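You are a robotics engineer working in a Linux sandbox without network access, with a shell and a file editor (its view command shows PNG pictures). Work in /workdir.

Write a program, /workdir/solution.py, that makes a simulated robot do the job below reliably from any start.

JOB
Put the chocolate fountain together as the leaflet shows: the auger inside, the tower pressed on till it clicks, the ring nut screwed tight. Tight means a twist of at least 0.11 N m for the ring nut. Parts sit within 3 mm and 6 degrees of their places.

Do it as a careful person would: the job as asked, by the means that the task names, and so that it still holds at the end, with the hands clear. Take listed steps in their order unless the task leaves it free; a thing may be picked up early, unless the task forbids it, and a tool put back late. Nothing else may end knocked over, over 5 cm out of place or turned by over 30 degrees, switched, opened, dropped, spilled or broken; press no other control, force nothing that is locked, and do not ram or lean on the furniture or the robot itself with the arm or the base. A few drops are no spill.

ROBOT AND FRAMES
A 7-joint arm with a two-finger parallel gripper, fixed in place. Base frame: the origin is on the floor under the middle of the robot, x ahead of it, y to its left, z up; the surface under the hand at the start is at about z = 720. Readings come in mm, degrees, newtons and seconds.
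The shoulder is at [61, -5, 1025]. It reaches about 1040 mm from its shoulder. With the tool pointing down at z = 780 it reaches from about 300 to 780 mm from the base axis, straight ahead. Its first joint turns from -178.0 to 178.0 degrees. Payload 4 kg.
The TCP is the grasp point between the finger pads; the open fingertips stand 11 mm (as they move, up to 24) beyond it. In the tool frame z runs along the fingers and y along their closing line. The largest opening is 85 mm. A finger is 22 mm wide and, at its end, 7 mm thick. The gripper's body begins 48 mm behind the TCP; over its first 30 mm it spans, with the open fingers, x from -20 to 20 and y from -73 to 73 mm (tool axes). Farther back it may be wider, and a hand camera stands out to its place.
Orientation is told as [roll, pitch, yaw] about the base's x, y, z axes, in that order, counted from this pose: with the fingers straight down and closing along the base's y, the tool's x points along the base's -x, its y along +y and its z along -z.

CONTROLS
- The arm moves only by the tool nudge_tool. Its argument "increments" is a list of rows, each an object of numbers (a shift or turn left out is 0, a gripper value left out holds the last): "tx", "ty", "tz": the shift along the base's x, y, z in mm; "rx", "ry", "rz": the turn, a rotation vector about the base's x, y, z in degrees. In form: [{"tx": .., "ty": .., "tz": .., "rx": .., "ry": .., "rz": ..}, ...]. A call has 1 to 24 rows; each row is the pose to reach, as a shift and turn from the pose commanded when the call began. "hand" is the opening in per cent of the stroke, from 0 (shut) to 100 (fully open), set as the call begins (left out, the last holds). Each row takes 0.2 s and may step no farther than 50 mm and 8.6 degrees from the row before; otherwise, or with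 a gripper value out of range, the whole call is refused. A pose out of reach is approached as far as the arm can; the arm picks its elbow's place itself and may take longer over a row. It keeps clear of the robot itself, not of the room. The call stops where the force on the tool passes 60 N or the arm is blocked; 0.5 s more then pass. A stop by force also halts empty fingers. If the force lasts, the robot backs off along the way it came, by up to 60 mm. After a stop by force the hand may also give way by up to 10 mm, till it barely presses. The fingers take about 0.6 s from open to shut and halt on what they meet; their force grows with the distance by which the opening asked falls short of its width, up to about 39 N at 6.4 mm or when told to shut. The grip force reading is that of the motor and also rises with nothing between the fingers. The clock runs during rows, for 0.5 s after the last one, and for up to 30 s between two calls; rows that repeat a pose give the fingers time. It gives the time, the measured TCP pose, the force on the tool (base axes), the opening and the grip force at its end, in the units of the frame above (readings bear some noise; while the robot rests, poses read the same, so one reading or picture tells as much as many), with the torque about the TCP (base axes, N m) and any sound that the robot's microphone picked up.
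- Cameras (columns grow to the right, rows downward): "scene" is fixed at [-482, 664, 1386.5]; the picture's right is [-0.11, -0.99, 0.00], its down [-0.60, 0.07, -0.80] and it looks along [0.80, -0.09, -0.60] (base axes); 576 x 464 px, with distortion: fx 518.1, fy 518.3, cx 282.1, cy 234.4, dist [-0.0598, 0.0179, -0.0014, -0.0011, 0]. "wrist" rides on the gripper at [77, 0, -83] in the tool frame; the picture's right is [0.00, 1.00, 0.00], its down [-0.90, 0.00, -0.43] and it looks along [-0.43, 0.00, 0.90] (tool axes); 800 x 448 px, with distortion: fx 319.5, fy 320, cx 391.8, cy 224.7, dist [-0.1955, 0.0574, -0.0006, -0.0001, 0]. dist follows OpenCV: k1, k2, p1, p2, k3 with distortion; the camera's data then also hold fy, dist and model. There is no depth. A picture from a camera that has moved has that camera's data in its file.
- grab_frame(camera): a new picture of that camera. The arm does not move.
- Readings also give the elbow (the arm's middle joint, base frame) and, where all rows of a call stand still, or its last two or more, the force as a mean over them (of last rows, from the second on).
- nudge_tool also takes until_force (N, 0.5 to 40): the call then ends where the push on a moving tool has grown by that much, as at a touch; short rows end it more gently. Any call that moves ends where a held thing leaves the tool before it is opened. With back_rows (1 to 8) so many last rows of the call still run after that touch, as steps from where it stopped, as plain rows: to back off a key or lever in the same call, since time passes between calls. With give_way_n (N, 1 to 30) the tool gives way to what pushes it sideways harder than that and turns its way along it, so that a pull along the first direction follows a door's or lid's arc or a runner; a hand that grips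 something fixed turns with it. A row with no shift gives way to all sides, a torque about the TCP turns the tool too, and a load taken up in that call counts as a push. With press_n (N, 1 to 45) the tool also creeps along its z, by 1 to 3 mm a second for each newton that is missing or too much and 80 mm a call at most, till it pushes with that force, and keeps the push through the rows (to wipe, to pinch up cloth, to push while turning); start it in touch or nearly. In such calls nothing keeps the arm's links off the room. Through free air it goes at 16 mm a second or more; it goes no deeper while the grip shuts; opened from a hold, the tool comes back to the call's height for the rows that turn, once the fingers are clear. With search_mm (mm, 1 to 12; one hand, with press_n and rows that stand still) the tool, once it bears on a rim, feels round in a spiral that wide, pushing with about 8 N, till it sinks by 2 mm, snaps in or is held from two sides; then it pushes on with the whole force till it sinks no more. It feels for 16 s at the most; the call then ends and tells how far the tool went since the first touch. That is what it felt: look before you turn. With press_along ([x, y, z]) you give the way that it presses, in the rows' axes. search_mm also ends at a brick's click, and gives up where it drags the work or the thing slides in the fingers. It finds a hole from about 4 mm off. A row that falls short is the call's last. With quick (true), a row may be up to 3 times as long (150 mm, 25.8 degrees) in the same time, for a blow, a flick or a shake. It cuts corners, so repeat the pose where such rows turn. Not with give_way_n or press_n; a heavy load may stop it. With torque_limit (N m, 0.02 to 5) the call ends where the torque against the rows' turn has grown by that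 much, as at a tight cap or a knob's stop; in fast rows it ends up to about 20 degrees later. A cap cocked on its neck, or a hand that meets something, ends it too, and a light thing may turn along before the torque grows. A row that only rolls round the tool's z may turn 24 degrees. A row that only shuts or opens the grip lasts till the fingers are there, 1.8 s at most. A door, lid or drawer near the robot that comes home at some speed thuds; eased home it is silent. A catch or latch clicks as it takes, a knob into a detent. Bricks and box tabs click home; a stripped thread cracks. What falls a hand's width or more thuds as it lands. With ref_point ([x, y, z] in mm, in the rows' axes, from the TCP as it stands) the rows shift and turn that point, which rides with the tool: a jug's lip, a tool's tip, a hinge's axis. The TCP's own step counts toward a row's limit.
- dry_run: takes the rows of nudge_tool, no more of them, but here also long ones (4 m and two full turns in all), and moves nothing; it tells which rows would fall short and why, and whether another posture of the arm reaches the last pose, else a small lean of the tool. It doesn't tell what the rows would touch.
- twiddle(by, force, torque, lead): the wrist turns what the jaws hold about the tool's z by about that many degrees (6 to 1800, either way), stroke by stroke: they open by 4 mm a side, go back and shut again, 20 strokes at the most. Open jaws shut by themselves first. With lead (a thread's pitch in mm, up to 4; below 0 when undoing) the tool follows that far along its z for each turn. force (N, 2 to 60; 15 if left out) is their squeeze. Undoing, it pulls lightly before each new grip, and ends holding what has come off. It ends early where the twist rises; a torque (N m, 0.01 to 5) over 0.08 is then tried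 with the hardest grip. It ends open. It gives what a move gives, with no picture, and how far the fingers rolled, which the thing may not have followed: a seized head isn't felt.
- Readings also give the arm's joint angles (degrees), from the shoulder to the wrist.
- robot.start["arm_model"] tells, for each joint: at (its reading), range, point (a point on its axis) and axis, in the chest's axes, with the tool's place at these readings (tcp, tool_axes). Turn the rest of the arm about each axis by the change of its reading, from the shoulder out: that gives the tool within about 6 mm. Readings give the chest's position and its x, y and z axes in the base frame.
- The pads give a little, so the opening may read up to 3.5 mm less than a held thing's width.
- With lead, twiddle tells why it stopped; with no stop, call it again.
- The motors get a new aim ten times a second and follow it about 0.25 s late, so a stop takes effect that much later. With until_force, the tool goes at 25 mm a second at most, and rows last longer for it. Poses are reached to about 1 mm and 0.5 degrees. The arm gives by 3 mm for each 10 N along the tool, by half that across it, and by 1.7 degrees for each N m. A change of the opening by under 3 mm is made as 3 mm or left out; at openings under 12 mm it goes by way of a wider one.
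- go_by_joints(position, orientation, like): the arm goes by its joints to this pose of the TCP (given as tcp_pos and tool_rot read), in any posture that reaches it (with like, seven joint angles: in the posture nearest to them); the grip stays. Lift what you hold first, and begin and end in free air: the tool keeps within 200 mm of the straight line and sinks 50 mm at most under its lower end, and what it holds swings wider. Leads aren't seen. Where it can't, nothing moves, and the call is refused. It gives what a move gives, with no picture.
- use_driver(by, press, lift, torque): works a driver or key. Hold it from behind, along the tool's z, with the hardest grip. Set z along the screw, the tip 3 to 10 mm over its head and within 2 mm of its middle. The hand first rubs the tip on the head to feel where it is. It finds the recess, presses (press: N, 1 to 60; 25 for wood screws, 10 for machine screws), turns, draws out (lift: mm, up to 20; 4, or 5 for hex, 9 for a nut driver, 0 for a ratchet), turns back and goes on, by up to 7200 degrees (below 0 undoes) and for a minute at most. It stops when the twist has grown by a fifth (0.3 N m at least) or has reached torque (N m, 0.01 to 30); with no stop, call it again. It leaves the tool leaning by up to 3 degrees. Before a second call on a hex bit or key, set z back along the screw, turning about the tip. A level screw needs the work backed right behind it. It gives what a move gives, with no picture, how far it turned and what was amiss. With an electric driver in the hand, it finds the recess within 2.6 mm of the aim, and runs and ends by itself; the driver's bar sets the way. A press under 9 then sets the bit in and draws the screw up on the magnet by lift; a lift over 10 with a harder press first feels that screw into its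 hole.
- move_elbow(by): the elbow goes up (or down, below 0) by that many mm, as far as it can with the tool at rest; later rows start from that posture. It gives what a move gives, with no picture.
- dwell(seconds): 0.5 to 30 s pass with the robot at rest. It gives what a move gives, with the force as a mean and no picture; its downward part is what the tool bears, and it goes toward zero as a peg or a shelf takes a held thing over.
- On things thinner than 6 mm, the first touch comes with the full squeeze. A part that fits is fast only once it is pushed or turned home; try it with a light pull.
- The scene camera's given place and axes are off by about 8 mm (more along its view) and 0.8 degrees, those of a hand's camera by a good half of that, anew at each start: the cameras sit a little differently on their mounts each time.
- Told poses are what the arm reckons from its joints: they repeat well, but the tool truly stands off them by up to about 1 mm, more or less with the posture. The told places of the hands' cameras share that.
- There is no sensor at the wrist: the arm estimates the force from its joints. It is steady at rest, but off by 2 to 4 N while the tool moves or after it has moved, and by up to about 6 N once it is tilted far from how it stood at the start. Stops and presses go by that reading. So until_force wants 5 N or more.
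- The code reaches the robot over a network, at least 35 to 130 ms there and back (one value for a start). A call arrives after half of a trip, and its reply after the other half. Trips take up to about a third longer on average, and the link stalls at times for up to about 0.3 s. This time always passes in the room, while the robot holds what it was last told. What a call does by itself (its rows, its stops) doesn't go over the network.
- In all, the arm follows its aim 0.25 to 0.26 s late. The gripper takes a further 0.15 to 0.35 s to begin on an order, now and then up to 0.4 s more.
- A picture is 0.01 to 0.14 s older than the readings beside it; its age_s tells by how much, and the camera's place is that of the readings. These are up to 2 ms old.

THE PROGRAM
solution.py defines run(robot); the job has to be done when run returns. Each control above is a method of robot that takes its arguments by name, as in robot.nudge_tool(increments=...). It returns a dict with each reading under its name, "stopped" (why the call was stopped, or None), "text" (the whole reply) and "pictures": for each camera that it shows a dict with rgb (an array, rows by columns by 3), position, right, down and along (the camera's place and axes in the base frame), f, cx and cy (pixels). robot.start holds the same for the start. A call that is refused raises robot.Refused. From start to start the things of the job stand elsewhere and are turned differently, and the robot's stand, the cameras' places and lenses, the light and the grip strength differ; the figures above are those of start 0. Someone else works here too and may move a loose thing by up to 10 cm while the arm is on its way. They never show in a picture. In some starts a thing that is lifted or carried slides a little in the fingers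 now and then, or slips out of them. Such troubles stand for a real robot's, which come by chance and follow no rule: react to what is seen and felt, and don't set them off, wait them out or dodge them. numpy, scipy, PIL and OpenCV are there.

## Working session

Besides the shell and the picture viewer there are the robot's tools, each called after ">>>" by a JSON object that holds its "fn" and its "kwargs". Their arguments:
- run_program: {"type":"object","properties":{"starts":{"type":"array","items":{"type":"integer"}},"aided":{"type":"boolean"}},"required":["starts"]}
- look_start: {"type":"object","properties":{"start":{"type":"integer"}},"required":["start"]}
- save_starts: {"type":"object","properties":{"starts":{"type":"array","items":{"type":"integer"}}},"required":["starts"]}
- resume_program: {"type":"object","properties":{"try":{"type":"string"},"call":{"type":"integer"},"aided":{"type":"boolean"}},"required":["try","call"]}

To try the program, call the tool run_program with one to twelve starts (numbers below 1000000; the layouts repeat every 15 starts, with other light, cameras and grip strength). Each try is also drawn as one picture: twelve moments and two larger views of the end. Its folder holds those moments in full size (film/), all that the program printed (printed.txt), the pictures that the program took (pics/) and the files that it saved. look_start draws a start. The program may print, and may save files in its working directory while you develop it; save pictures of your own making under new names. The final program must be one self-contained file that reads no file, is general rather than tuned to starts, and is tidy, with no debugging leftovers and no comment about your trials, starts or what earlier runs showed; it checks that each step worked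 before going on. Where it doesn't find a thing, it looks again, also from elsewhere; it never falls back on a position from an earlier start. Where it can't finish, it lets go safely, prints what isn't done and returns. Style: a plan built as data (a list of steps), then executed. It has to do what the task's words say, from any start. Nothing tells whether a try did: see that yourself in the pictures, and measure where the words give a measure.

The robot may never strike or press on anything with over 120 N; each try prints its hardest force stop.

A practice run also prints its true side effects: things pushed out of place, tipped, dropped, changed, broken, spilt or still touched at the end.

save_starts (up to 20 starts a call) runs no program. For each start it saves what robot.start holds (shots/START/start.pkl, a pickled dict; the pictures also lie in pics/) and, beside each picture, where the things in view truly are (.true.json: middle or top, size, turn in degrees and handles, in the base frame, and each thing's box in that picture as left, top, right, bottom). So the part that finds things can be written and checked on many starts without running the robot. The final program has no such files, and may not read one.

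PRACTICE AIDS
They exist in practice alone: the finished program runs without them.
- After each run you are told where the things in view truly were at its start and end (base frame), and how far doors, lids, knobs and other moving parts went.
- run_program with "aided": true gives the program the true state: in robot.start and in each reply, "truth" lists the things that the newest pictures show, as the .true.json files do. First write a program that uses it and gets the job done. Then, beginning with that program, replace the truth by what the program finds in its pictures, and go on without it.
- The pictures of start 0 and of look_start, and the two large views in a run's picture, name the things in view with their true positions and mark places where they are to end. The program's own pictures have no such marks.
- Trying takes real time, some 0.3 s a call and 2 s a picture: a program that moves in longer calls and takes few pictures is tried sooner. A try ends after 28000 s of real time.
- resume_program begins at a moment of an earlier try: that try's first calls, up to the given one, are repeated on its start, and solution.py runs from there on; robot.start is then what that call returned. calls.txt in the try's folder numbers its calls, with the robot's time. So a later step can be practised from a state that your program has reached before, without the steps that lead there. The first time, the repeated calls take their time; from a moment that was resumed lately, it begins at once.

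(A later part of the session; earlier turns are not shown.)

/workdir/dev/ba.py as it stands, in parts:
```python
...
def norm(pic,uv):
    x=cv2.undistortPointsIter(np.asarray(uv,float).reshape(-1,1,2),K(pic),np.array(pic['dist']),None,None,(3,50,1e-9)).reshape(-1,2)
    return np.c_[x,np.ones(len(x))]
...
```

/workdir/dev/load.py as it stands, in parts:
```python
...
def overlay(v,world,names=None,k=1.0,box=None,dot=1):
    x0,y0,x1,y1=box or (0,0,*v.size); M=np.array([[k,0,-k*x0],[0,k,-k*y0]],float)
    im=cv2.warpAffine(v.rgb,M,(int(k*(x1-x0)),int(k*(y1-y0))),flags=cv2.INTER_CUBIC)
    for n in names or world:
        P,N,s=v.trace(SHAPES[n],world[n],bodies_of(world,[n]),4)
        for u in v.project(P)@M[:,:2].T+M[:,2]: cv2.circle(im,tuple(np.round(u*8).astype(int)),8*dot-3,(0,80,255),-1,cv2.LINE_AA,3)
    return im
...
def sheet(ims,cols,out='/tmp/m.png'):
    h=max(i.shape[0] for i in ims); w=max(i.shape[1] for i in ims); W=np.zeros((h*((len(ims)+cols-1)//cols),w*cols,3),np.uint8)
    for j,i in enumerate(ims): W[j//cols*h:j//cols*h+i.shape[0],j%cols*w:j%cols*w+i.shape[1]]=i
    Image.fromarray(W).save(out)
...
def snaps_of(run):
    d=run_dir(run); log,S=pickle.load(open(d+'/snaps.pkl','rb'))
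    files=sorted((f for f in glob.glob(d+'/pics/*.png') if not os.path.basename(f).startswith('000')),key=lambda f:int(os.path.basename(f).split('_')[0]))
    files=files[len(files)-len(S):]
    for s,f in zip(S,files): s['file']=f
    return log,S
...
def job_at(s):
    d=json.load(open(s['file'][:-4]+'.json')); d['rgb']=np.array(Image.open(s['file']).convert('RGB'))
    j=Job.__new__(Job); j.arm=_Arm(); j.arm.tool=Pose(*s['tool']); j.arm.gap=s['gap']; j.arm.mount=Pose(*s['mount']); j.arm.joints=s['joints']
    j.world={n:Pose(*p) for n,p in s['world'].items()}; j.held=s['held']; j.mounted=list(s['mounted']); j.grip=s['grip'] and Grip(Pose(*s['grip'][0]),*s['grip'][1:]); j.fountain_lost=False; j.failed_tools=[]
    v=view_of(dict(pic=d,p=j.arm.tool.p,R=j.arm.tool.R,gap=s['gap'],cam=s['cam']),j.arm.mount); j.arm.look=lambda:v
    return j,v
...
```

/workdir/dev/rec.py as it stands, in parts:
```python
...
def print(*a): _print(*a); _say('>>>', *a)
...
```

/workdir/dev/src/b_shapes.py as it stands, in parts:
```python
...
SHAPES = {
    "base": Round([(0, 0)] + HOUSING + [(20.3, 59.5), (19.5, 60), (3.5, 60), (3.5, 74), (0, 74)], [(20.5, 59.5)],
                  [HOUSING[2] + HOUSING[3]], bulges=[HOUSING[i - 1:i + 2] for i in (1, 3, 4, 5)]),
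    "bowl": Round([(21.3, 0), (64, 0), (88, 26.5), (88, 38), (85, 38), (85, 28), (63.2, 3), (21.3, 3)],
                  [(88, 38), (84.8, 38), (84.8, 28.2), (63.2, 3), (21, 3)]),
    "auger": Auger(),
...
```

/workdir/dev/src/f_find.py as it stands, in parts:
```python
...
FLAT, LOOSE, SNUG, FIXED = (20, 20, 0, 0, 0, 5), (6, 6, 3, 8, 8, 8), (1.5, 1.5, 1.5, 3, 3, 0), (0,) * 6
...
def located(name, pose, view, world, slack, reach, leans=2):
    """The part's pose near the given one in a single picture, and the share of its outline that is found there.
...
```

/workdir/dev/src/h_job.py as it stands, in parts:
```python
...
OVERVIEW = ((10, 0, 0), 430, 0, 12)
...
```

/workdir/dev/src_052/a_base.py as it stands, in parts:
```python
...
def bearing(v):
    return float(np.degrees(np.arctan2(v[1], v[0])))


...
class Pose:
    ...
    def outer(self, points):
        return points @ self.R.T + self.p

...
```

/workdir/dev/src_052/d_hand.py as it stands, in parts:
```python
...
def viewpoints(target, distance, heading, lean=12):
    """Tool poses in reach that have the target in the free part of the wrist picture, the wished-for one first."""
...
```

```bash
cd /workdir; for s in 72 73 74; do echo "== $s"; grep -E "TRUTH|DROP|SEAT|>>>|TAKE|SEARCHED|heard [a-z]" runs/055_start$s/log.txt | cut -c1-200 | head -32; done
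```

```text
== 72
[27 p7 54s] TRUTH {'bowl': ([675.0, 485.0, 745.0], 0)}
[27 p7 54s] TAKE ring nut cost 4 lean 8 open 56 [ 21.  69.   0.  43.   3.  61. -23.]
[68 p15 159s] SEARCHED {'tower': ([731.0, -23.0, 747.0], 88)}
[68 p15 159s] TRUTH {'bowl': ([675.0, 485.0, 745.0], 0)}
[68 p15 159s] TAKE bowl cost 24 lean 25 open 30.0 [ 22.  75.   0.  32. -26.  70.  -4.]
[94 p20 207s]   SEAT bowl ('[0.4 0.1 1.2] 0.3deg', '0.69') ERR [ 0.5 -0.   0.8] tilt 0/0 ERR [ 1.  -0.  -0.4] tilt 0/0
[98 p21 213s] TRUTH {'auger': ([670.0, 120.0, 787.0], 0)}
[98 p21 213s] TAKE auger cost 0 lean 0 open 37 [11. 52.  0. 61. -0. 67. -1.]
[114 p23 235s] DROP auger [  37.8 -116.9  112.5]
[115 p23 237s] nudge_tool heard thud |  [665.9, 154.2, 963.7] [1.3, -3.1, -2.0] 41.2 
[116 p23 240s] >>> stand the auger on the shaft: the auger has left the fingers
[129 p27 254s] SEARCHED {'auger': ([665.0, 154.0, 788.0], 0)}
[129 p27 254s] TRUTH {'auger': ([664.0, 154.0, 787.0], 0)}
[129 p27 254s] TAKE auger cost 0 lean 0 open 37 [14. 52.  0. 60.  0. 67. -4.]
[155 p32 290s]   SEAT auger ('[-0.3  0.6  0. ] 0.2deg', '0.67') ERR [2.2 1.2 0.4] tilt 0/0 ERR [2.3 0.6 0.4] tilt 0/0
[158 p33 294s] TRUTH {'auger': ([625.0, 270.0, 847.0], 0), 'tower': ([730.0, -24.0, 747.0], 89)}
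[158 p33 294s] TAKE tower cost 6 lean 20 open 64.3 [  -9.   59.    0.   69.  -25.   42. -107.]
[175 p35 331s] DROP tower [ 26.3 -57.6 183. ]
[176 p35 332s] nudge_tool heard thud |  [641.2, 215.4, 980.0] [2.9, -2.4, -5.2] 62.0 
[177 p35 335s] >>> press the tower on over the auger: the tower has left the fingers
[219 p47 487s] SEARCHED {'tower': ([666.0, 278.0, 826.0], 73)}
[219 p47 487s] TRUTH {'auger': ([625.0, 270.0, 847.0], 0), 'tower': ([665.0, 278.0, 825.0], 73)}
[219 p47 487s] TAKE tower cost 44 lean 39 open 60.4 [42. 53.  0. 77. 53. 48. -5.]
[347 p63 626s] >>> press the tower on over the auger: the tower does not go onto its seat
[363 p66 666s] TRUTH {'auger': ([625.0, 270.0, 847.0], 0), 'tower': ([600.0, 447.0, 748.0], 94)}
[363 p66 666s] TAKE tower cost 6 lean 26 open 64.3 [50. 74.  0. 35. 27. 75. 76.]
[377 p68 694s] go_by_joints heard thud | the held thing left the tool [603.9, 443.1, 873.9] [2.3, -2.0, -0.4] 0.0 
[377 p68 694s] >>> press the tower on over the auger: the tower has left the fingers
[397 p74 741s] SEARCHED {'tower': ([613.0, 422.0, 750.0], 95)}
[397 p74 741s] TRUTH {'auger': ([625.0, 270.0, 847.0], 0), 'tower': ([612.0, 421.0, 748.0], 94)}
[397 p74 741s] TAKE tower cost 10 lean 29 open 64.3 [49. 70.  0. 46. 31. 67. 56.]
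[538 p92 913s] >>> press the tower on over the auger: the tower does not go onto its seat
== 73
[27 p7 53s] TRUTH {'bowl': ([283.0, 672.0, 745.0], 0)}
[30 p8 90s] TRUTH {'bowl': ([283.0, 672.0, 745.0], 0)}
[30 p8 90s] TAKE bowl cost 24 lean 25 open 30.0 [ 89.  76.   0.  30.  25.  80. -15.]
[68 p13 138s]   SEAT bowl ('[-0.1  0.2  0.8] 0.1deg', '0.91') ERR [-0.3  1.3  0.8] tilt 0/0 ERR [-0.3  1.1  0. ] tilt 0/0
[71 p14 142s] TRUTH {'auger': ([566.0, 453.0, 787.0], 0)}
[71 p14 142s] TAKE auger cost 0 lean 0 open 37 [42. 62.  0. 39.  0. 79. -2.]
[84 p16 163s] DROP auger [105.8 -50.4 112.5]
[85 p16 165s] nudge_tool heard thud |  [533.3, 478.6, 962.6] [-1.4, -0.8, 0.9] 41.2 
[86 p16 168s] >>> stand the auger on the shaft: the auger has left the fingers
[99 p20 183s] SEARCHED {'auger': ([532.0, 479.0, 788.0], 0)}
[99 p20 183s] TRUTH {'auger': ([532.0, 478.0, 787.0], 0)}
[99 p20 183s] TAKE auger cost 0 lean 0 open 37 [45. 60.  0. 43.  0. 76.  5.]
[133 p25 230s]   SEAT auger ('[-0.1  0.   0. ] 0.3deg', '0.60') ERR [0.3 1.7 0.8] tilt 0/0 ERR [0.1 1.8 0.8] tilt 0/0
[136 p26 234s] TRUTH {'auger': ([428.0, 527.0, 847.0], 0), 'tower': ([609.0, 335.0, 748.0], 94)}
[136 p26 234s] TAKE tower cost 5 lean 26 open 64.3 [42. 75.  0. 34. 22. 87. 52.]
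[154 p28 274s] DROP tower [ 56.1 -24.6 180.2]
[155 p28 276s] nudge_tool heard thud |  [477.1, 498.2, 976.4] [1.6, 1.9, 2.1] 62.9 
[156 p28 279s] >>> press the tower on over the auger: the tower has left the fingers
[189 p38 381s] SEARCHED {'tower': ([400.0, 485.0, 823.0], 82)}
[189 p38 381s] TRUTH {'auger': ([428.0, 526.0, 847.0], 0), 'tower': ([400.0, 483.0, 822.0], 82)}
[189 p38 381s] TAKE tower cost 46 lean 31 open 60.4 [ 68.  65.   0.  43.  22.  93. 117.]
[304 p54 563s] >>> press the tower on over the auger: the fountain is not where it was
[316 p57 589s] >>> press the tower on over the auger: the fountain is not where it was
[332 p61 616s] >>> press the tower on over the auger: the fountain is not where it was
[463 p77 770s]   SEAT tower ('[ 6.4 -2.6  7. ] 5.5deg', '0.68') ERR [0.3 1.2 2.8] tilt 6/6 ERR [-4.5  3.6  4.1] tilt 0/0
[463 p77 770s] >>> press the tower on over the auger: the tower does not sit right
[468 p78 779s] TRUTH {'auger': ([419.0, 530.0, 847.0], 4), 'tower': ([417.0, 530.0, 862.0], 6)}
[468 p78 779s] TAKE tower cost 9 lean 73 open 64.3 [  83.   76.    0.   50.   66.   94. -129.]
[526 p85 863s]   SEAT tower ('[ 5.5 -1.3  0.6] 4.5deg', '0.77') ERR [-0.6  1.6  1.5] tilt 5/4 ERR [-7.7  4.   8.2] tilt 0/0
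[526 p85 863s] >>> press the tower on over the auger: the tower does not sit right
[532 p86 876s] TRUTH {'auger': ([418.0, 530.0, 848.0], 4), 'tower': ([415.0, 532.0, 861.0], 4)}
[532 p86 876s] TAKE tower cost 9 lean 72 open 64.3 [  83.   75.    0.   49.   65.   94. -129.]
== 74
[27 p7 54s] TRUTH {'bowl': ([610.0, 418.0, 745.0], 0)}
[30 p8 90s] TRUTH {'bowl': ([610.0, 418.0, 745.0], 0)}
[30 p8 90s] TAKE bowl cost 24 lean 25 open 30.0 [ 56.  69.   0.  46.  27.  70. -16.]
[38 p9 106s] >>> put the bowl on the base: the bowl has left the fingers
[51 p13 121s] SEARCHED {'bowl': ([617.0, 414.0, 745.0], 0)}
[51 p13 121s] TRUTH {'bowl': ([616.0, 414.0, 745.0], 0)}
[51 p13 121s] TAKE bowl cost 24 lean 25 open 30.0 [54. 58.  0. 71. 33. 49. -6.]
[84 p18 167s]   SEAT bowl ('[0.1 0.5 0.8] 0.1deg', '0.83') ERR [ 1.2 -0.2  1. ] tilt 0/0 ERR [1.2 0.2 0.2] tilt 0/0
[87 p19 171s] TRUTH {'auger': ([620.0, 70.0, 787.0], 0)}
[87 p19 171s] TAKE auger cost 0 lean 0 open 37 [ 7. 45.  0. 76.  0. 59.  3.]
[99 p21 192s] DROP auger [ 18.8 -46.9 104.3]
[101 p21 197s] >>> stand the auger on the shaft: the auger has left the fingers
[120 p27 242s] SEARCHED {'auger': ([328.0, 332.0, 781.0], 14)}
[120 p27 242s] TRUTH {'auger': ([595.0, 174.0, 842.0], 0)}
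[120 p27 242s] TAKE auger cost 1 lean 14 open 37 [58. 38.  0. 95. 10. 58. 36.]
[127 p28 257s] >>> stand the auger on the shaft: the fingers did not shut on the auger as planned
[173 p39 372s] SEARCHED {'auger': ([327.0, -187.0, 780.0], 9)}
[173 p39 372s] TRUTH {'auger': ([595.0, 174.0, 842.0], 0)}
[173 p39 372s] TAKE auger cost 1 lean 9 open 37 [-44.  25.   0. 121. -12.  39. -46.]
[178 p40 387s] >>> stand the auger on the shaft: the auger is no longer where it was
[197 p46 434s] SEARCHED {'auger': ([328.0, 324.0, 781.0], 13)}
[197 p46 434s] TRUTH {'auger': ([595.0, 174.0, 842.0], 0)}
[197 p46 434s] TAKE auger cost 2 lean 13 open 37 [  58.   37.    0.   96.   10.   57. -144.]
[206 p47 454s] >>> stand the auger on the shaft: the fingers did not shut on the auger as planned
[241 p57 556s] SEARCHED {'auger': ([596.0, 173.0, 842.0], 0)}
[241 p57 556s] TRUTH {'auger': ([595.0, 174.0, 842.0], 0)}
[241 p57 556s] TAKE auger cost 0 lean 0 open 37 [18. 41.  0. 73.  0. 66.  2.]
[268 p62 622s]   SEAT auger ('[ 0.  -0.4  0. ] 0.0deg', '0.76') ERR [1.9 0.4 0.4] tilt 0/0 ERR [1.9 0.9 0.4] tilt 0/0
[271 p63 626s] TRUTH {'auger': ([575.0, 220.0, 847.0], 0), 'tower': ([753.0, -33.0, 742.0], 94)}
[271 p63 626s] TAKE tower cost 8 lean 26 open 64.3 [-13.  65.   0.  59. -31.  52. -90.]
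[287 p65 659s] DROP tower [  18.7 -100.3  184.6]
[288 p65 661s] nudge_tool heard thud |  [588.4, 128.6, 981.4] [1.1, -1.1, -0.3] 62.6 
```

```bash
cd /workdir; export OMP_NUM_THREADS=1; cat > /tmp/a.py <<'E'
exec(open('dev/load.py').read())
for r in ('055_start72','055_start73'):
    log,S=snaps_of(r); last=None
    for k,s in enumerate(S):
        t=s['truth']; row=tuple((n,tuple(t[n]['centre']),t[n]['tilt']) for n in ('base','bowl','auger') if n in t)
        if row!=last and k>25 and k<75: print(r[-2:],k,s['held'],' '.join(f"{n}{list(map(int,c))}/{ti}" for n,c,ti in row))
        last=row
E
python3 /tmp/a.py
```

```text
72 29 auger base[625, 270, 763]/0 bowl[626, 270, 797]/0 auger[664, 153, 823]/0
72 30 auger base[625, 270, 763]/0 bowl[626, 270, 797]/0 auger[624, 270, 888]/2
72 31 auger base[625, 270, 763]/0 bowl[626, 270, 797]/0 auger[625, 268, 870]/2
72 32 None base[625, 270, 763]/0 bowl[626, 270, 797]/0 auger[625, 270, 847]/0
72 36 None base[625, 270, 763]/0 bowl[634, 261, 803]/8 auger[625, 270, 847]/0
72 49 tower base[625, 270, 763]/0 bowl[635, 262, 803]/8 auger[625, 270, 847]/0
72 55 tower base[625, 270, 763]/0 bowl[636, 263, 803]/8 auger[625, 270, 847]/0
73 29 None base[428, 527, 763]/0 bowl[423, 514, 803]/8 auger[428, 526, 847]/0
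73 40 tower base[428, 527, 763]/0 bowl[423, 515, 803]/8 auger[428, 526, 847]/0
73 43 tower base[428, 527, 763]/0 bowl[423, 515, 803]/8 auger[426, 522, 848]/5
73 44 tower base[428, 527, 763]/0 bowl[423, 515, 803]/8 auger[426, 524, 847]/3
73 45 tower base[428, 526, 763]/0 bowl[423, 514, 803]/8 auger[426, 524, 847]/3
73 47 tower base[428, 526, 763]/0 bowl[423, 514, 803]/8 auger[427, 522, 848]/4
73 48 tower base[428, 526, 763]/0 bowl[423, 514, 803]/8 auger[426, 521, 849]/5
73 49 tower base[428, 525, 763]/0 bowl[423, 513, 803]/8 auger[427, 520, 849]/5
73 50 tower base[428, 525, 763]/0 bowl[423, 513, 803]/8 auger[427, 521, 848]/4
73 51 tower base[428, 525, 763]/0 bowl[423, 513, 803]/8 auger[427, 520, 848]/5
73 52 tower base[438, 517, 763]/0 bowl[433, 506, 804]/8 auger[433, 515, 848]/6
73 53 tower base[438, 517, 763]/0 bowl[433, 506, 804]/8 auger[435, 515, 848]/4
73 54 tower base[438, 517, 763]/0 bowl[433, 506, 804]/8 auger[438, 517, 847]/0
73 57 tower base[438, 517, 763]/0 bowl[432, 511, 803]/7 auger[438, 517, 847]/0
73 60 tower base[438, 517, 763]/0 bowl[428, 520, 804]/8 auger[438, 517, 847]/0
73 73 tower base[438, 517, 763]/0 bowl[428, 520, 804]/8 auger[433, 519, 848]/6
73 74 tower base[438, 517, 763]/0 bowl[428, 521, 804]/8 auger[434, 518, 847]/4
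```

```bash
cd /workdir; cat dev/src/f_find.py; sed -n 150,225p dev/src/b_shapes.py
```

```text
# ---------------------------------------------------------------- finding the kit

BASE_ON_BOARD = Pose([45, 0, 0])
PEGS_ON_BOARD = {"pin": Pose([90, -150, 0]), "peg": Pose([85, -255, 0])}
FLAT, LOOSE, SNUG, FIXED = (20, 20, 0, 0, 0, 5), (6, 6, 3, 8, 8, 8), (1.5, 1.5, 1.5, 3, 3, 0), (0,) * 6
GLIMPSED, FOUND, CLEAR = 0.35, 0.45, 0.65
TILE = 60


def peaks(scores, places, apart, count):
    """The indices of the best scores whose places lie apart."""
    scores, found = np.array(scores, float), []
    while len(found) < count and np.isfinite(scores).any():
        found.append(int(scores.argmax()))
        scores[np.linalg.norm(places - places[found[-1]], axis=1) < apart] = -np.inf
    return found


def find_board(view):
    """The rough pose of the pink board that has the red base on it, or None."""
    xs, ys = np.arange(-500, 1000, 8), np.arange(-1000, 1000, 8)
    places, plain = grid(xs, ys, [BOARD_Z]), np.median(view.pinkness)
    red = (sample(view.pinkness, view.project(places + 26 * UP)) > plain + 0.65) & view.sees(places + 26 * UP)
    filled = cv2.GaussianBlur(red.reshape(len(xs), len(ys)).astype(np.float32), None, 5).ravel()
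    pinkness = np.clip(view.pinkness, plain - 0.4, plain + 0.4)
    rim, _ = SHAPES["board"].edges(None, 6)
    shifts = grid(steps_within(30, 6), steps_within(30, 6), [0])[:, None]
    best, best_contrast = None, 0.12
    for index, heading in product([i for i in peaks(filled, places, 100, 5) if filled[i] > 0.4], range(0, 360, 3)):
        board = Pose(places[index], spin(heading)) @ BASE_ON_BOARD.inverse()
        lines = board.outer(rim * [0.93, 0.97, 1]), board.outer(rim * [1.07, 1.03, 1])
        seen = view.sees(lines[0]) & view.sees(lines[1])
        inside, outside = (sample(pinkness, view.project(line[seen] + shifts)) for line in lines)
        contrast = (inside - outside).sum(1) / max(seen.sum(), len(rim) / 2)
        if contrast.max() > best_contrast:
            best, best_contrast = board.shifted(shifts[contrast.argmax(), 0]), contrast.max()
    return best


def square(reach, step):
    return grid(steps_within(reach, step), steps_within(reach, step), [0])


def best_of(name, poses, shifts, views, world):
    """The best match among all of these poses at all of these shifts."""
    scores = np.array([scan(name, pose, shifts, views, world) for pose in poses])
    which, shift = np.unravel_index(scores.argmax(), scores.shape)
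    return poses[which].shifted(shifts[shift])


def find_fixtures(board, views):
    """The base, the board with its pegs and the leaflet, from the board's rough pose; or None."""
    base = board @ BASE_ON_BOARD
    facing = [view for view in views if view.trace(SHAPES["base"], base, [], 5)[2] > 0.4]
    for view in facing:
        view.place(view.mount, base.p - best_of("base", [base], square(60, 1.5), [view], {}).p)
    world = fit({"base": base}, {"base": FIXED}, facing, drift=40)
    world = fit(world, {"base": FLAT}, views, drift=0.3, remount=True)
    if support("base", world["base"], views, world)[0] < FOUND:
        return None
    boards = [Pose(world["base"].p, spin(angle) @ board.R) @ BASE_ON_BOARD.inverse() for angle in steps_within(9, 0.4)]
    world["board"] = best_of("board", boards, square(2, 1), views, world)
    world = fit(world, {"base": FLAT, "board": FLAT}, views, drift=0.3, remount=True)
    return {**world, **{name: world["board"] @ place for name, place in PEGS_ON_BOARD.items()}}


def find_leaflet(views, world):
    behind = world["board"] @ Pose([250, 0, TABLE_Z - BOARD_Z])
    guess = best_of("leaflet", [behind @ Pose(R=spin(angle)) for angle in steps_within(24, 1.5)],
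                    grid(steps_within(80, 3), steps_within(130, 4), [0]) @ behind.R.T, views[:2], world)
    return fit({**world, "leaflet": guess}, {"leaflet": FLAT}, views, reach=4)["leaflet"]


def resting(name, axes):
    """The part with these axes, its lowest point at the origin's height and its middle over the origin."""
    shape = SHAPES[name]
    lowest = (shape.section @ [-np.hypot(*axes[2, :2]), axes[2, 2]]).min()
    return Pose(-lowest * UP - axes @ shape.middle * [1, 1, 0], axes)


def rests(name):
    """The ways in which a part can rest on a level surface, in groups, the usual ones first."""
    def lying(tilt, step):
        return [resting(name, spin(heading) @ spin(tilt, 1)) for heading in range(0, 360, step)]

    standing, inverted = lying(0, 360), lying(180, 360)
    return {"tower": [lying(94, 5), standing + inverted], "auger": [standing, lying(90, 6)],
            "ring nut": [standing, lying(90, 15)]}.get(name, [standing, inverted])


def attitudes(name):
    """The part leaning every way. The ring nut's two ends are alike."""
    step, most = np.degrees(9 / SHAPES[name].reach), 90 if name == "ring nut" else 180
    return [resting(name, spin(heading) @ spin(tilt, 1)) for tilt in np.linspace(0, most, int(most / step) + 2)
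            for heading in np.linspace(0, 360, int(360 * np.sin(np.radians(tilt)) / step) + 2)[1:]]


class Ground:
    """What a part comes to rest on: the table, the board and, as a map of their heights, the named bodies."""

    CELL, SIZE = 2.0, 1200

    def __init__(self, world, names=()):
        self.board, self.map = world["board"], np.zeros((self.SIZE, self.SIZE), np.float32)
        self.corner = self.board.p - self.CELL * self.SIZE / 2
        for name in names:
            shape, pose = SHAPES[name], world[name]
            points = grid(*[steps_within(shape.reach, self.CELL)] * 3) + pose.outer(shape.middle)
            points = points[shape.distance(pose.inner(points)) < 0.5]
            columns, rows, _ = ((points - self.corner) / self.CELL).round().astype(int).clip(0, self.SIZE - 1).T
            np.maximum.at(self.map, (rows, columns), points[:, 2])

    def landings(self, skin, places):
        """The places at the heights where a part with this skin lands. Near the board's edge it also rests on the table."""
        outside = (np.abs(self.board.inner(places)[:, :2]) - BOARD_TOP[-1][:2]).max(1)
        heights = sample(self.map, (skin + places[:, None] - self.corner)[..., :2] / self.CELL) - skin[:, 2]
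        return np.c_[places[:, :2], np.maximum(heights.max(1), np.interp(outside, [0, 20], [BOARD_Z, TABLE_Z]))]


def tiles_by_clutter(views, world, span):
    """Squares of the table out to span from the board's middle, those first that show most that isn't known yet."""
    tiles = world["board"].outer(grid(np.arange(-170, 340, TILE), steps_within(span, TILE), [0]))
    points = (tiles[:, None] + square(24, 12) + 10 * UP).reshape(-1, 3)
    seen = np.array([view.sees(points, bodies_of(world)) for view in views]).reshape(len(views), len(tiles), -1)
    outlines = [view.wiped(bodies_of(world, ["board", "pin"]), 0.9).outline for view in views]
    clutter = [sample(cv2.GaussianBlur(np.linalg.norm(outline, axis=2), None, 5), view.project(points))
               for view, outline in zip(views, outlines)]
    clutter = (np.reshape(clutter, seen.shape) * seen).sum(0) / (seen.sum(0) + 0.5)
    clutter *= world["board"].inner(points)[:, 0].reshape(clutter.shape) > -160
    return tiles[np.argsort(-np.sort(clutter)[:, -4:].mean(1))]


def leanings(name, pose, count=2):
    """The pose, and the part leant a little to all sides about its middle."""
    middle, step = pose.outer(SHAPES[name].middle), np.degrees(2.2 / SHAPES[name].reach)
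    return [pose.turned(turn(pose.R @ lean), middle) for lean in square(count, 1) * step]


def refined(name, guess, views, world):
    """The guess fitted to the pictures, and how sure it is that the part is there."""
    views = sorted(views, key=lambda view: -view.trace(SHAPES[name], guess, bodies_of(world, [name]), 5)[2]
                   / np.linalg.norm(view.camera.p - guess.p))
    shifts = grid(steps_within(6, 1), steps_within(6, 1), (-2.5, 0, 2.5))
    guess = best_of(name, leanings(name, guess), shifts, views[:3], world)
    if name == "auger" and guess.tilt > 45:
        screwed = [guess @ SHAPES[name].screwed(angle) for angle in steps_within(1080, 20)]
        guess = best_of(name, screwed, np.zeros((1, 3)), views[:3], world)
    pose = fit({**world, name: guess}, {name: LOOSE}, views)[name]
    share, in_view = support(name, pose, views, world)
    return pose, share * min(in_view / 0.5, 1)


def located(name, pose, view, world, slack, reach, leans=2):
    """The part's pose near the given one in a single picture, and the share of its outline that is found there.

    Where the given pose doesn't fit well, the part is sought within reach of it. A slack that allows no turn
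    about z is meant along the part's own axes.
    """
    def fitted(start):
        found = fit({**world, name: start}, {name: slack}, [view], reach=3.5, axes=axes)[name]
        return found, support(name, found, [view], world)[0]

    axes = np.eye(3) if slack[5] else pose.R
    best, best_share = fitted(pose)
    if best_share < CLEAR:
        sight = pose.outer(SHAPES[name].middle) - view.camera.p
        step = 3 * np.linalg.norm(sight) / view.focal[0]
        depths = steps_within(reach, step * np.linalg.norm(sight) / SHAPES[name].reach) if slack[2] else [0]
        shifts = grid(steps_within(reach, step), steps_within(reach, step), depths)
        shifts = shifts @ (swing(UP, sight) if slack[2] else axes).T
        poses, soft = leanings(name, pose, leans), view.softened(1.5)
        scores = np.array([scan(name, start, shifts, [soft], world) for start in poses])
        for which in np.argsort(-scores.max(1))[:3]:
            found, share = fitted(poses[which].shifted(shifts[scores[which].argmax()]))
            if share > best_share + 0.04:
                best, best_share = found, share
    return best, best_share


def best_on_tiles(name, poses, tiles, step, ground, rough_views, views, world):
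    """The likeliest of these poses anywhere on the tiles, found in the rough views, and how sure it is."""
    shape, spots, guesses, scores = SHAPES[name], square(TILE / 2, step) @ world["board"].R.T, [], []
    for tile in tiles:
        points = ground.landings(np.zeros((1, 3)), tile + square(24, 12)) + 10 * UP
        worth = [view.sees(points, bodies_of(world)).mean() ** 2 / np.linalg.norm(view.camera.p - tile) for view in views]
        nearest = [rough_views[index] for index in np.argsort(worth)[-3:]]
        for pose in poses:
            places = ground.landings(pose.outer(shape.skin[::3]), tile + spots)
            middle = np.median(places, axis=0)
            matches = scan("rough auger" if name == "auger" else name, pose.shifted(middle), places - middle, nearest, {})
            guesses.append(pose.shifted(places[matches.argmax()]))
            scores.append(matches.max())
    finds = [(0.0, None, 0.0)]
    marks = np.array([np.r_[guess.outer(shape.middle), guess.axis * shape.reach] for guess in guesses])
    for index in set(peaks(scores, marks, 15, 8) + peaks(scores, marks[:, :3], 50, 6)):
        if scores[index] > 0.45 * max(scores):
            pose, share = refined(name, guesses[index], views, world)
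            if distance_of(pose.outer(shape.skin), world, ["board", "leaflet", "pin", "peg"]) > -5:
                finds.append((2 * share + scores[index], pose, min(share, share + scores[index] - 0.25)))
    return max(finds, key=lambda find: find[0])[1:]


def find_resting(name, views, world, span=480):
    """The part's likeliest pose on the level, out to span from the board's middle, and how sure it is."""
    tiles, ground, finds = tiles_by_clutter(views, world, span), Ground(world), []
    rough_views = [view.wiped(bodies_of(world, ["board", "pin"]), 0.9) for view in views]
    for poses in rests(name):
        count = max(900 // len(poses), len(tiles) // 9)
        finds.append(best_on_tiles(name, poses, tiles[:count], 2.5, ground, rough_views, views, world))
        if finds[-1][1] > FOUND:
            break
    return max(finds, key=lambda find: find[1])


def find_leaning(name, views, world):
    """The part's likeliest pose where it has fallen on the fountain or against something, and how sure it is."""
    board, tiles = world["board"], tiles_by_clutter(views, world, 480)
    tiles = np.vstack([tiles[board.inner(tiles)[:, 0] > -150][:8], world["base"].p + square(TILE, TILE) @ board.R.T])
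    ground = Ground(world, set(world) - {"board", "leaflet", "pin", "peg"})
    rough_views = [view.unexplained(world).wiped([], 2.0) for view in views]
    return best_on_tiles(name, attitudes(name), tiles, 4, ground, rough_views, views, world)
        shares = grid(*[np.linspace(0, 1, int(length / spacing) + 2) for length in lengths])
        shares = shares[(shares % 1 == 0).any(1)]
        self.skin = np.einsum("ni,nj,nk,ijkd->nd", *[np.c_[1 - share, share] for share in shares.T], self.corners)

    def distance(self, points):
        return (points @ self.planes[:, :3].T + self.planes[:, 3]).max(-1)

    def edges(self, eye, spacing):
        points, tangents = [], []
        for a, b in self.lines:
            count = int(np.linalg.norm(b - a) / (3 * spacing)) + 1
            points.append(a + (b - a) * ((np.arange(count) + 0.5) / count)[:, None])
            tangents.append(np.tile(unit(b - a), (count, 1)))
        return np.vstack(points), np.vstack(tangents)

    def hides(self, points, eye):
        here = points @ self.planes[:, :3].T + self.planes[:, 3] + 0.3
        there = eye @ self.planes[:, :3].T + self.planes[:, 3] + 0.3
        crossing = here / np.where(here == there, -1e-9, here - there)
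        enters = np.where(there < here, crossing, 0).max(1)
        leaves = np.where(there < here, 1, crossing).min(1)
        return np.maximum(enters, 0) < np.minimum(leaves, 1)


def face(x0, x1, y0, y1, z):
    return [(x0, y0, z), (x0, y1, z), (x1, y0, z), (x1, y1, z)]


def border(corners):
    return [(corners[i], corners[j]) for i, j in ((0, 1), (1, 3), (3, 2), (2, 0))]


def leaflet_shape():
    """A card that leans back on its stand. The origin is under the middle of its front edge."""
    def on_card(across, up):
        return up * np.sin(np.radians(30)), across, up * np.cos(np.radians(30))

    back, _, top = on_card(0, 305)
    card = [on_card(across, up) for up in (0, 305) for across in (-210, 210)]
    return Block(face(0, 193, -210, 210, 0), face(back, back + 3, -210, 210, top), border(card), 30)


def tier_shape(radius, bore):
    collar, bend = bore + 3.75, 0.75 * radius
    section = [(bore, 13), (bend - 1, 8), (radius - 2, 0), (radius, 2), (bend, 11), (collar, 17), (collar, 27),
               (bore, 27)]
    rims = [(bore, 27), (collar, 27), (bend, 11), (radius, 2), (bore + 0.2, 13)]
    return Round(section, rims, soles=[(radius - 2, 0)])


BOARD_TOP = face(-150, 150, -320, 320, 0)
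HOUSING = [(64, 0), (69.9, 6), (70.6, 10), (64, 44), (62.8, 49), (60.6, 52), (20.3, 52)]
TOWER_STEPS = [(25.5, 0, 6), (23.3, 6, 52), (21.3, 52, 78), (19.3, 78, 104), (17.3, 104, 126), (15.2, 126, 146)]

SHAPES = {
    "base": Round([(0, 0)] + HOUSING + [(20.3, 59.5), (19.5, 60), (3.5, 60), (3.5, 74), (0, 74)], [(20.5, 59.5)],
                  [HOUSING[2] + HOUSING[3]], bulges=[HOUSING[i - 1:i + 2] for i in (1, 3, 4, 5)]),
    "bowl": Round([(21.3, 0), (64, 0), (88, 26.5), (88, 38), (85, 38), (85, 28), (63.2, 3), (21.3, 3)],
                  [(88, 38), (84.8, 38), (84.8, 28.2), (63.2, 3), (21, 3)]),
    "auger": Auger(),
    "rough auger": RoughAuger(),
    "tower": Round([(12, 8), (20.5, 6), (22, 0)] + [(r, z) for r, *ends in TOWER_STEPS for z in ends] + [(12, 146)],
                   [(25.5, 0), (15.2, 146), (12, 146)], [(r, z0, r, z1) for r, z0, z1 in TOWER_STEPS],
                   [(r, z) for r, _, z in TOWER_STEPS[:-1]]),
    "large tier": tier_shape(66, 21.75),
    "medium tier": tier_shape(53, 19.75),
    "small tier": tier_shape(41, 17.75),
    "crown": Round([(16, 0), (27, 0), (28.5, 4), (28.5, 10), (25.5, 10), (24.5, 3), (16, 3)],
                   [(16, 3), (25.5, 10), (28.5, 10)]),
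    "ring nut": Round([(16, 0), (20, 0), (20, 22), (16, 22)], [(20, 22), (16, 22), (20, 0), (16, 0)],
                      [(20, 0, 20, 22)]),
    "peg": Round([(0, 0), (10, 0), (10, 14), (0, 14)], [(10, 14)]),
    "pin": Round([(0, 0), (3, 0), (3, 12), (0, 12)], [(3, 12)]),
    "board": Block(face(-150, 150, -320, 320, -6), BOARD_TOP, border(BOARD_TOP), 100),
    "leaflet": leaflet_shape(),
}
```

```bash
cd /workdir; export OMP_NUM_THREADS=1; cat > /tmp/a.py <<'E'
exec(open('dev/load.py').read())
ims=[]
for r,k in (('055_start71',-1),('055_start75',-1),('055_start72',48),('055_start73',39)):
    log,S=snaps_of(r); j,v=job_at(S[k]); ims.append(overlay(v,j.world,[n for n in ('auger',) if n in j.world]))
    print(r,{n:(p.outer(SHAPES[n].middle).round().tolist(),round(p.tilt)) for n,p in j.world.items() if n in ('auger','base')})
sheet(ims,2)
E
python3 /tmp/a.py
```

```text
055_start71 {'base': ([356.0, 526.0, 764.0], 0), 'auger': ([439.0, 346.0, 734.0], 93)}
055_start75 {'base': ([321.0, 634.0, 764.0], 0), 'auger': ([405.0, 622.0, 737.0], 90)}
055_start72 {'base': ([626.0, 270.0, 765.0], 0), 'auger': ([626.0, 270.0, 849.0], 0)}
055_start73 {'base': ([424.0, 520.0, 767.0], 0), 'auger': ([424.0, 520.0, 851.0], 0)}
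```

View /tmp/m.png

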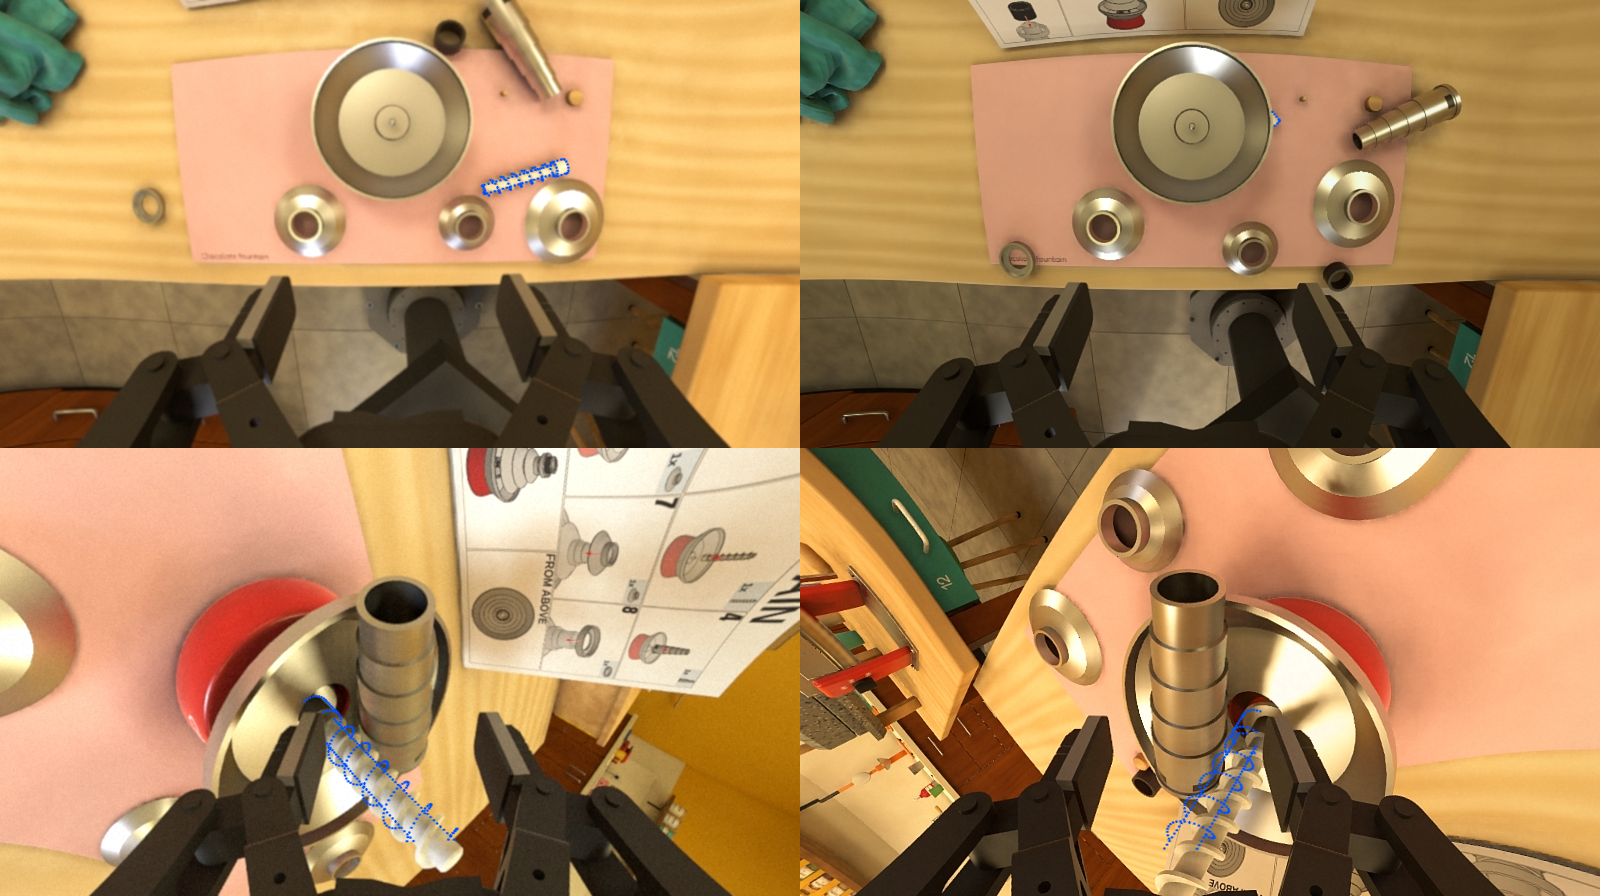

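```bash
cd /workdir; export OMP_NUM_THREADS=1; cat > /tmp/a.py <<'E'
exec(open('dev/load.py').read())
for d in sorted(glob.glob('runs/04[67]_*')+glob.glob('runs/05[0-5]_*')):
    r=os.path.basename(d)
    try: log,S=snaps_of(r)
    except Exception as e: continue
    out=[]
    for k,s in enumerate(S):
        if s['cam']=='wrist' and 'bowl' in s['mounted'] and 'tower' not in s['mounted'] and not s['held']:
            j,v=job_at(s)
            g=next(viewpoints(j.world['board'].outer(np.array(OVERVIEW[0],float)),430,bearing(j.world['board'].R[:,0]),12))
            if np.linalg.norm(g.p-j.arm.tool.p)>10: continue
            t=time.time(); p,sh=located('bowl',j.world['bowl'],v,j.world,SNUG,15,leans=6)
            tr=s['truth'].get('bowl')
            if p.tilt>1.5 or (tr and tr['tilt']>0) or sh<.55: print(r,k,'share %.2f tilt %.1f'%(sh,p.tilt),tr and (tr['tilt'],p.outer(SHAPES['bowl'].middle)-tr['centre']),'%.1fs'%(time.time()-t))
            else: out.append(round(p.tilt,1))
    print(r,out) if out and r[:3] in('047','055') else None
E
timeout 550 python3 /tmp/a.py
```

```text
047_start45 [0.3, 0.3]
047_start54 [0.7, 0.8]
047_start57 [0.7, 0.8]
047_start60 [0.4, 0.3]
047_start61 [0.3, 0.3]
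047_start62 [0.7, 0.7]
055_start71 [0.7, 0.6, 0.6, 0.6, 0.6, 0.6, 0.6, 0.6]
055_start72 36 share 0.60 tilt 6.7 (8, array([ 1.53,  0.52, -1.38])) 0.9s
055_start72 37 share 0.63 tilt 7.3 (8, array([ 1.46,  0.25, -0.5 ])) 0.9s
055_start72 66 share 0.76 tilt 7.2 (8, array([ 0.99,  0.74, -0.17])) 0.9s
055_start72 69 share 0.77 tilt 7.6 (8, array([0.92, 0.71, 0.66])) 0.9s
055_start72 70 share 0.77 tilt 7.5 (8, array([0.91, 0.61, 0.22])) 0.9s
055_start72 95 share 0.79 tilt 7.5 (8, array([ 0.9 ,  0.96, -0.2 ])) 0.9s
055_start72 96 share 0.80 tilt 7.4 (8, array([ 0.75,  0.89, -0.08])) 0.0s
055_start72 123 share 0.77 tilt 7.6 (8, array([0.88, 0.82, 0.28])) 0.9s
055_start72 [0.9, 0.7, 0.6, 0.7]
055_start73 29 share 0.71 tilt 7.6 (8, array([-0.2 ,  1.81,  1.48])) 0.9s
055_start73 30 share 0.73 tilt 7.5 (8, array([0.  , 1.96, 0.48])) 0.9s
055_start73 78 share 0.90 tilt 4.9 (6, array([ 0.63,  1.03, -0.06])) 0.0s
055_start73 86 share 0.92 tilt 3.8 (4, array([-0.11,  1.51,  0.55])) 0.0s
055_start73 [0.4, 0.4, 0.4, 0.3]
055_start74 [0.4, 0.4, 0.4, 0.5, 0.5, 0.4, 0.5, 0.4, 0.5, 0.5, 0.7, 0.7]
055_start75 [0.5, 0.4, 0.4, 0.5, 0.5, 0.5, 0.5, 0.5]
055_start76 [0.7, 0.6, 0.5, 0.6, 0.8, 0.9, 0.8, 0.7]
```

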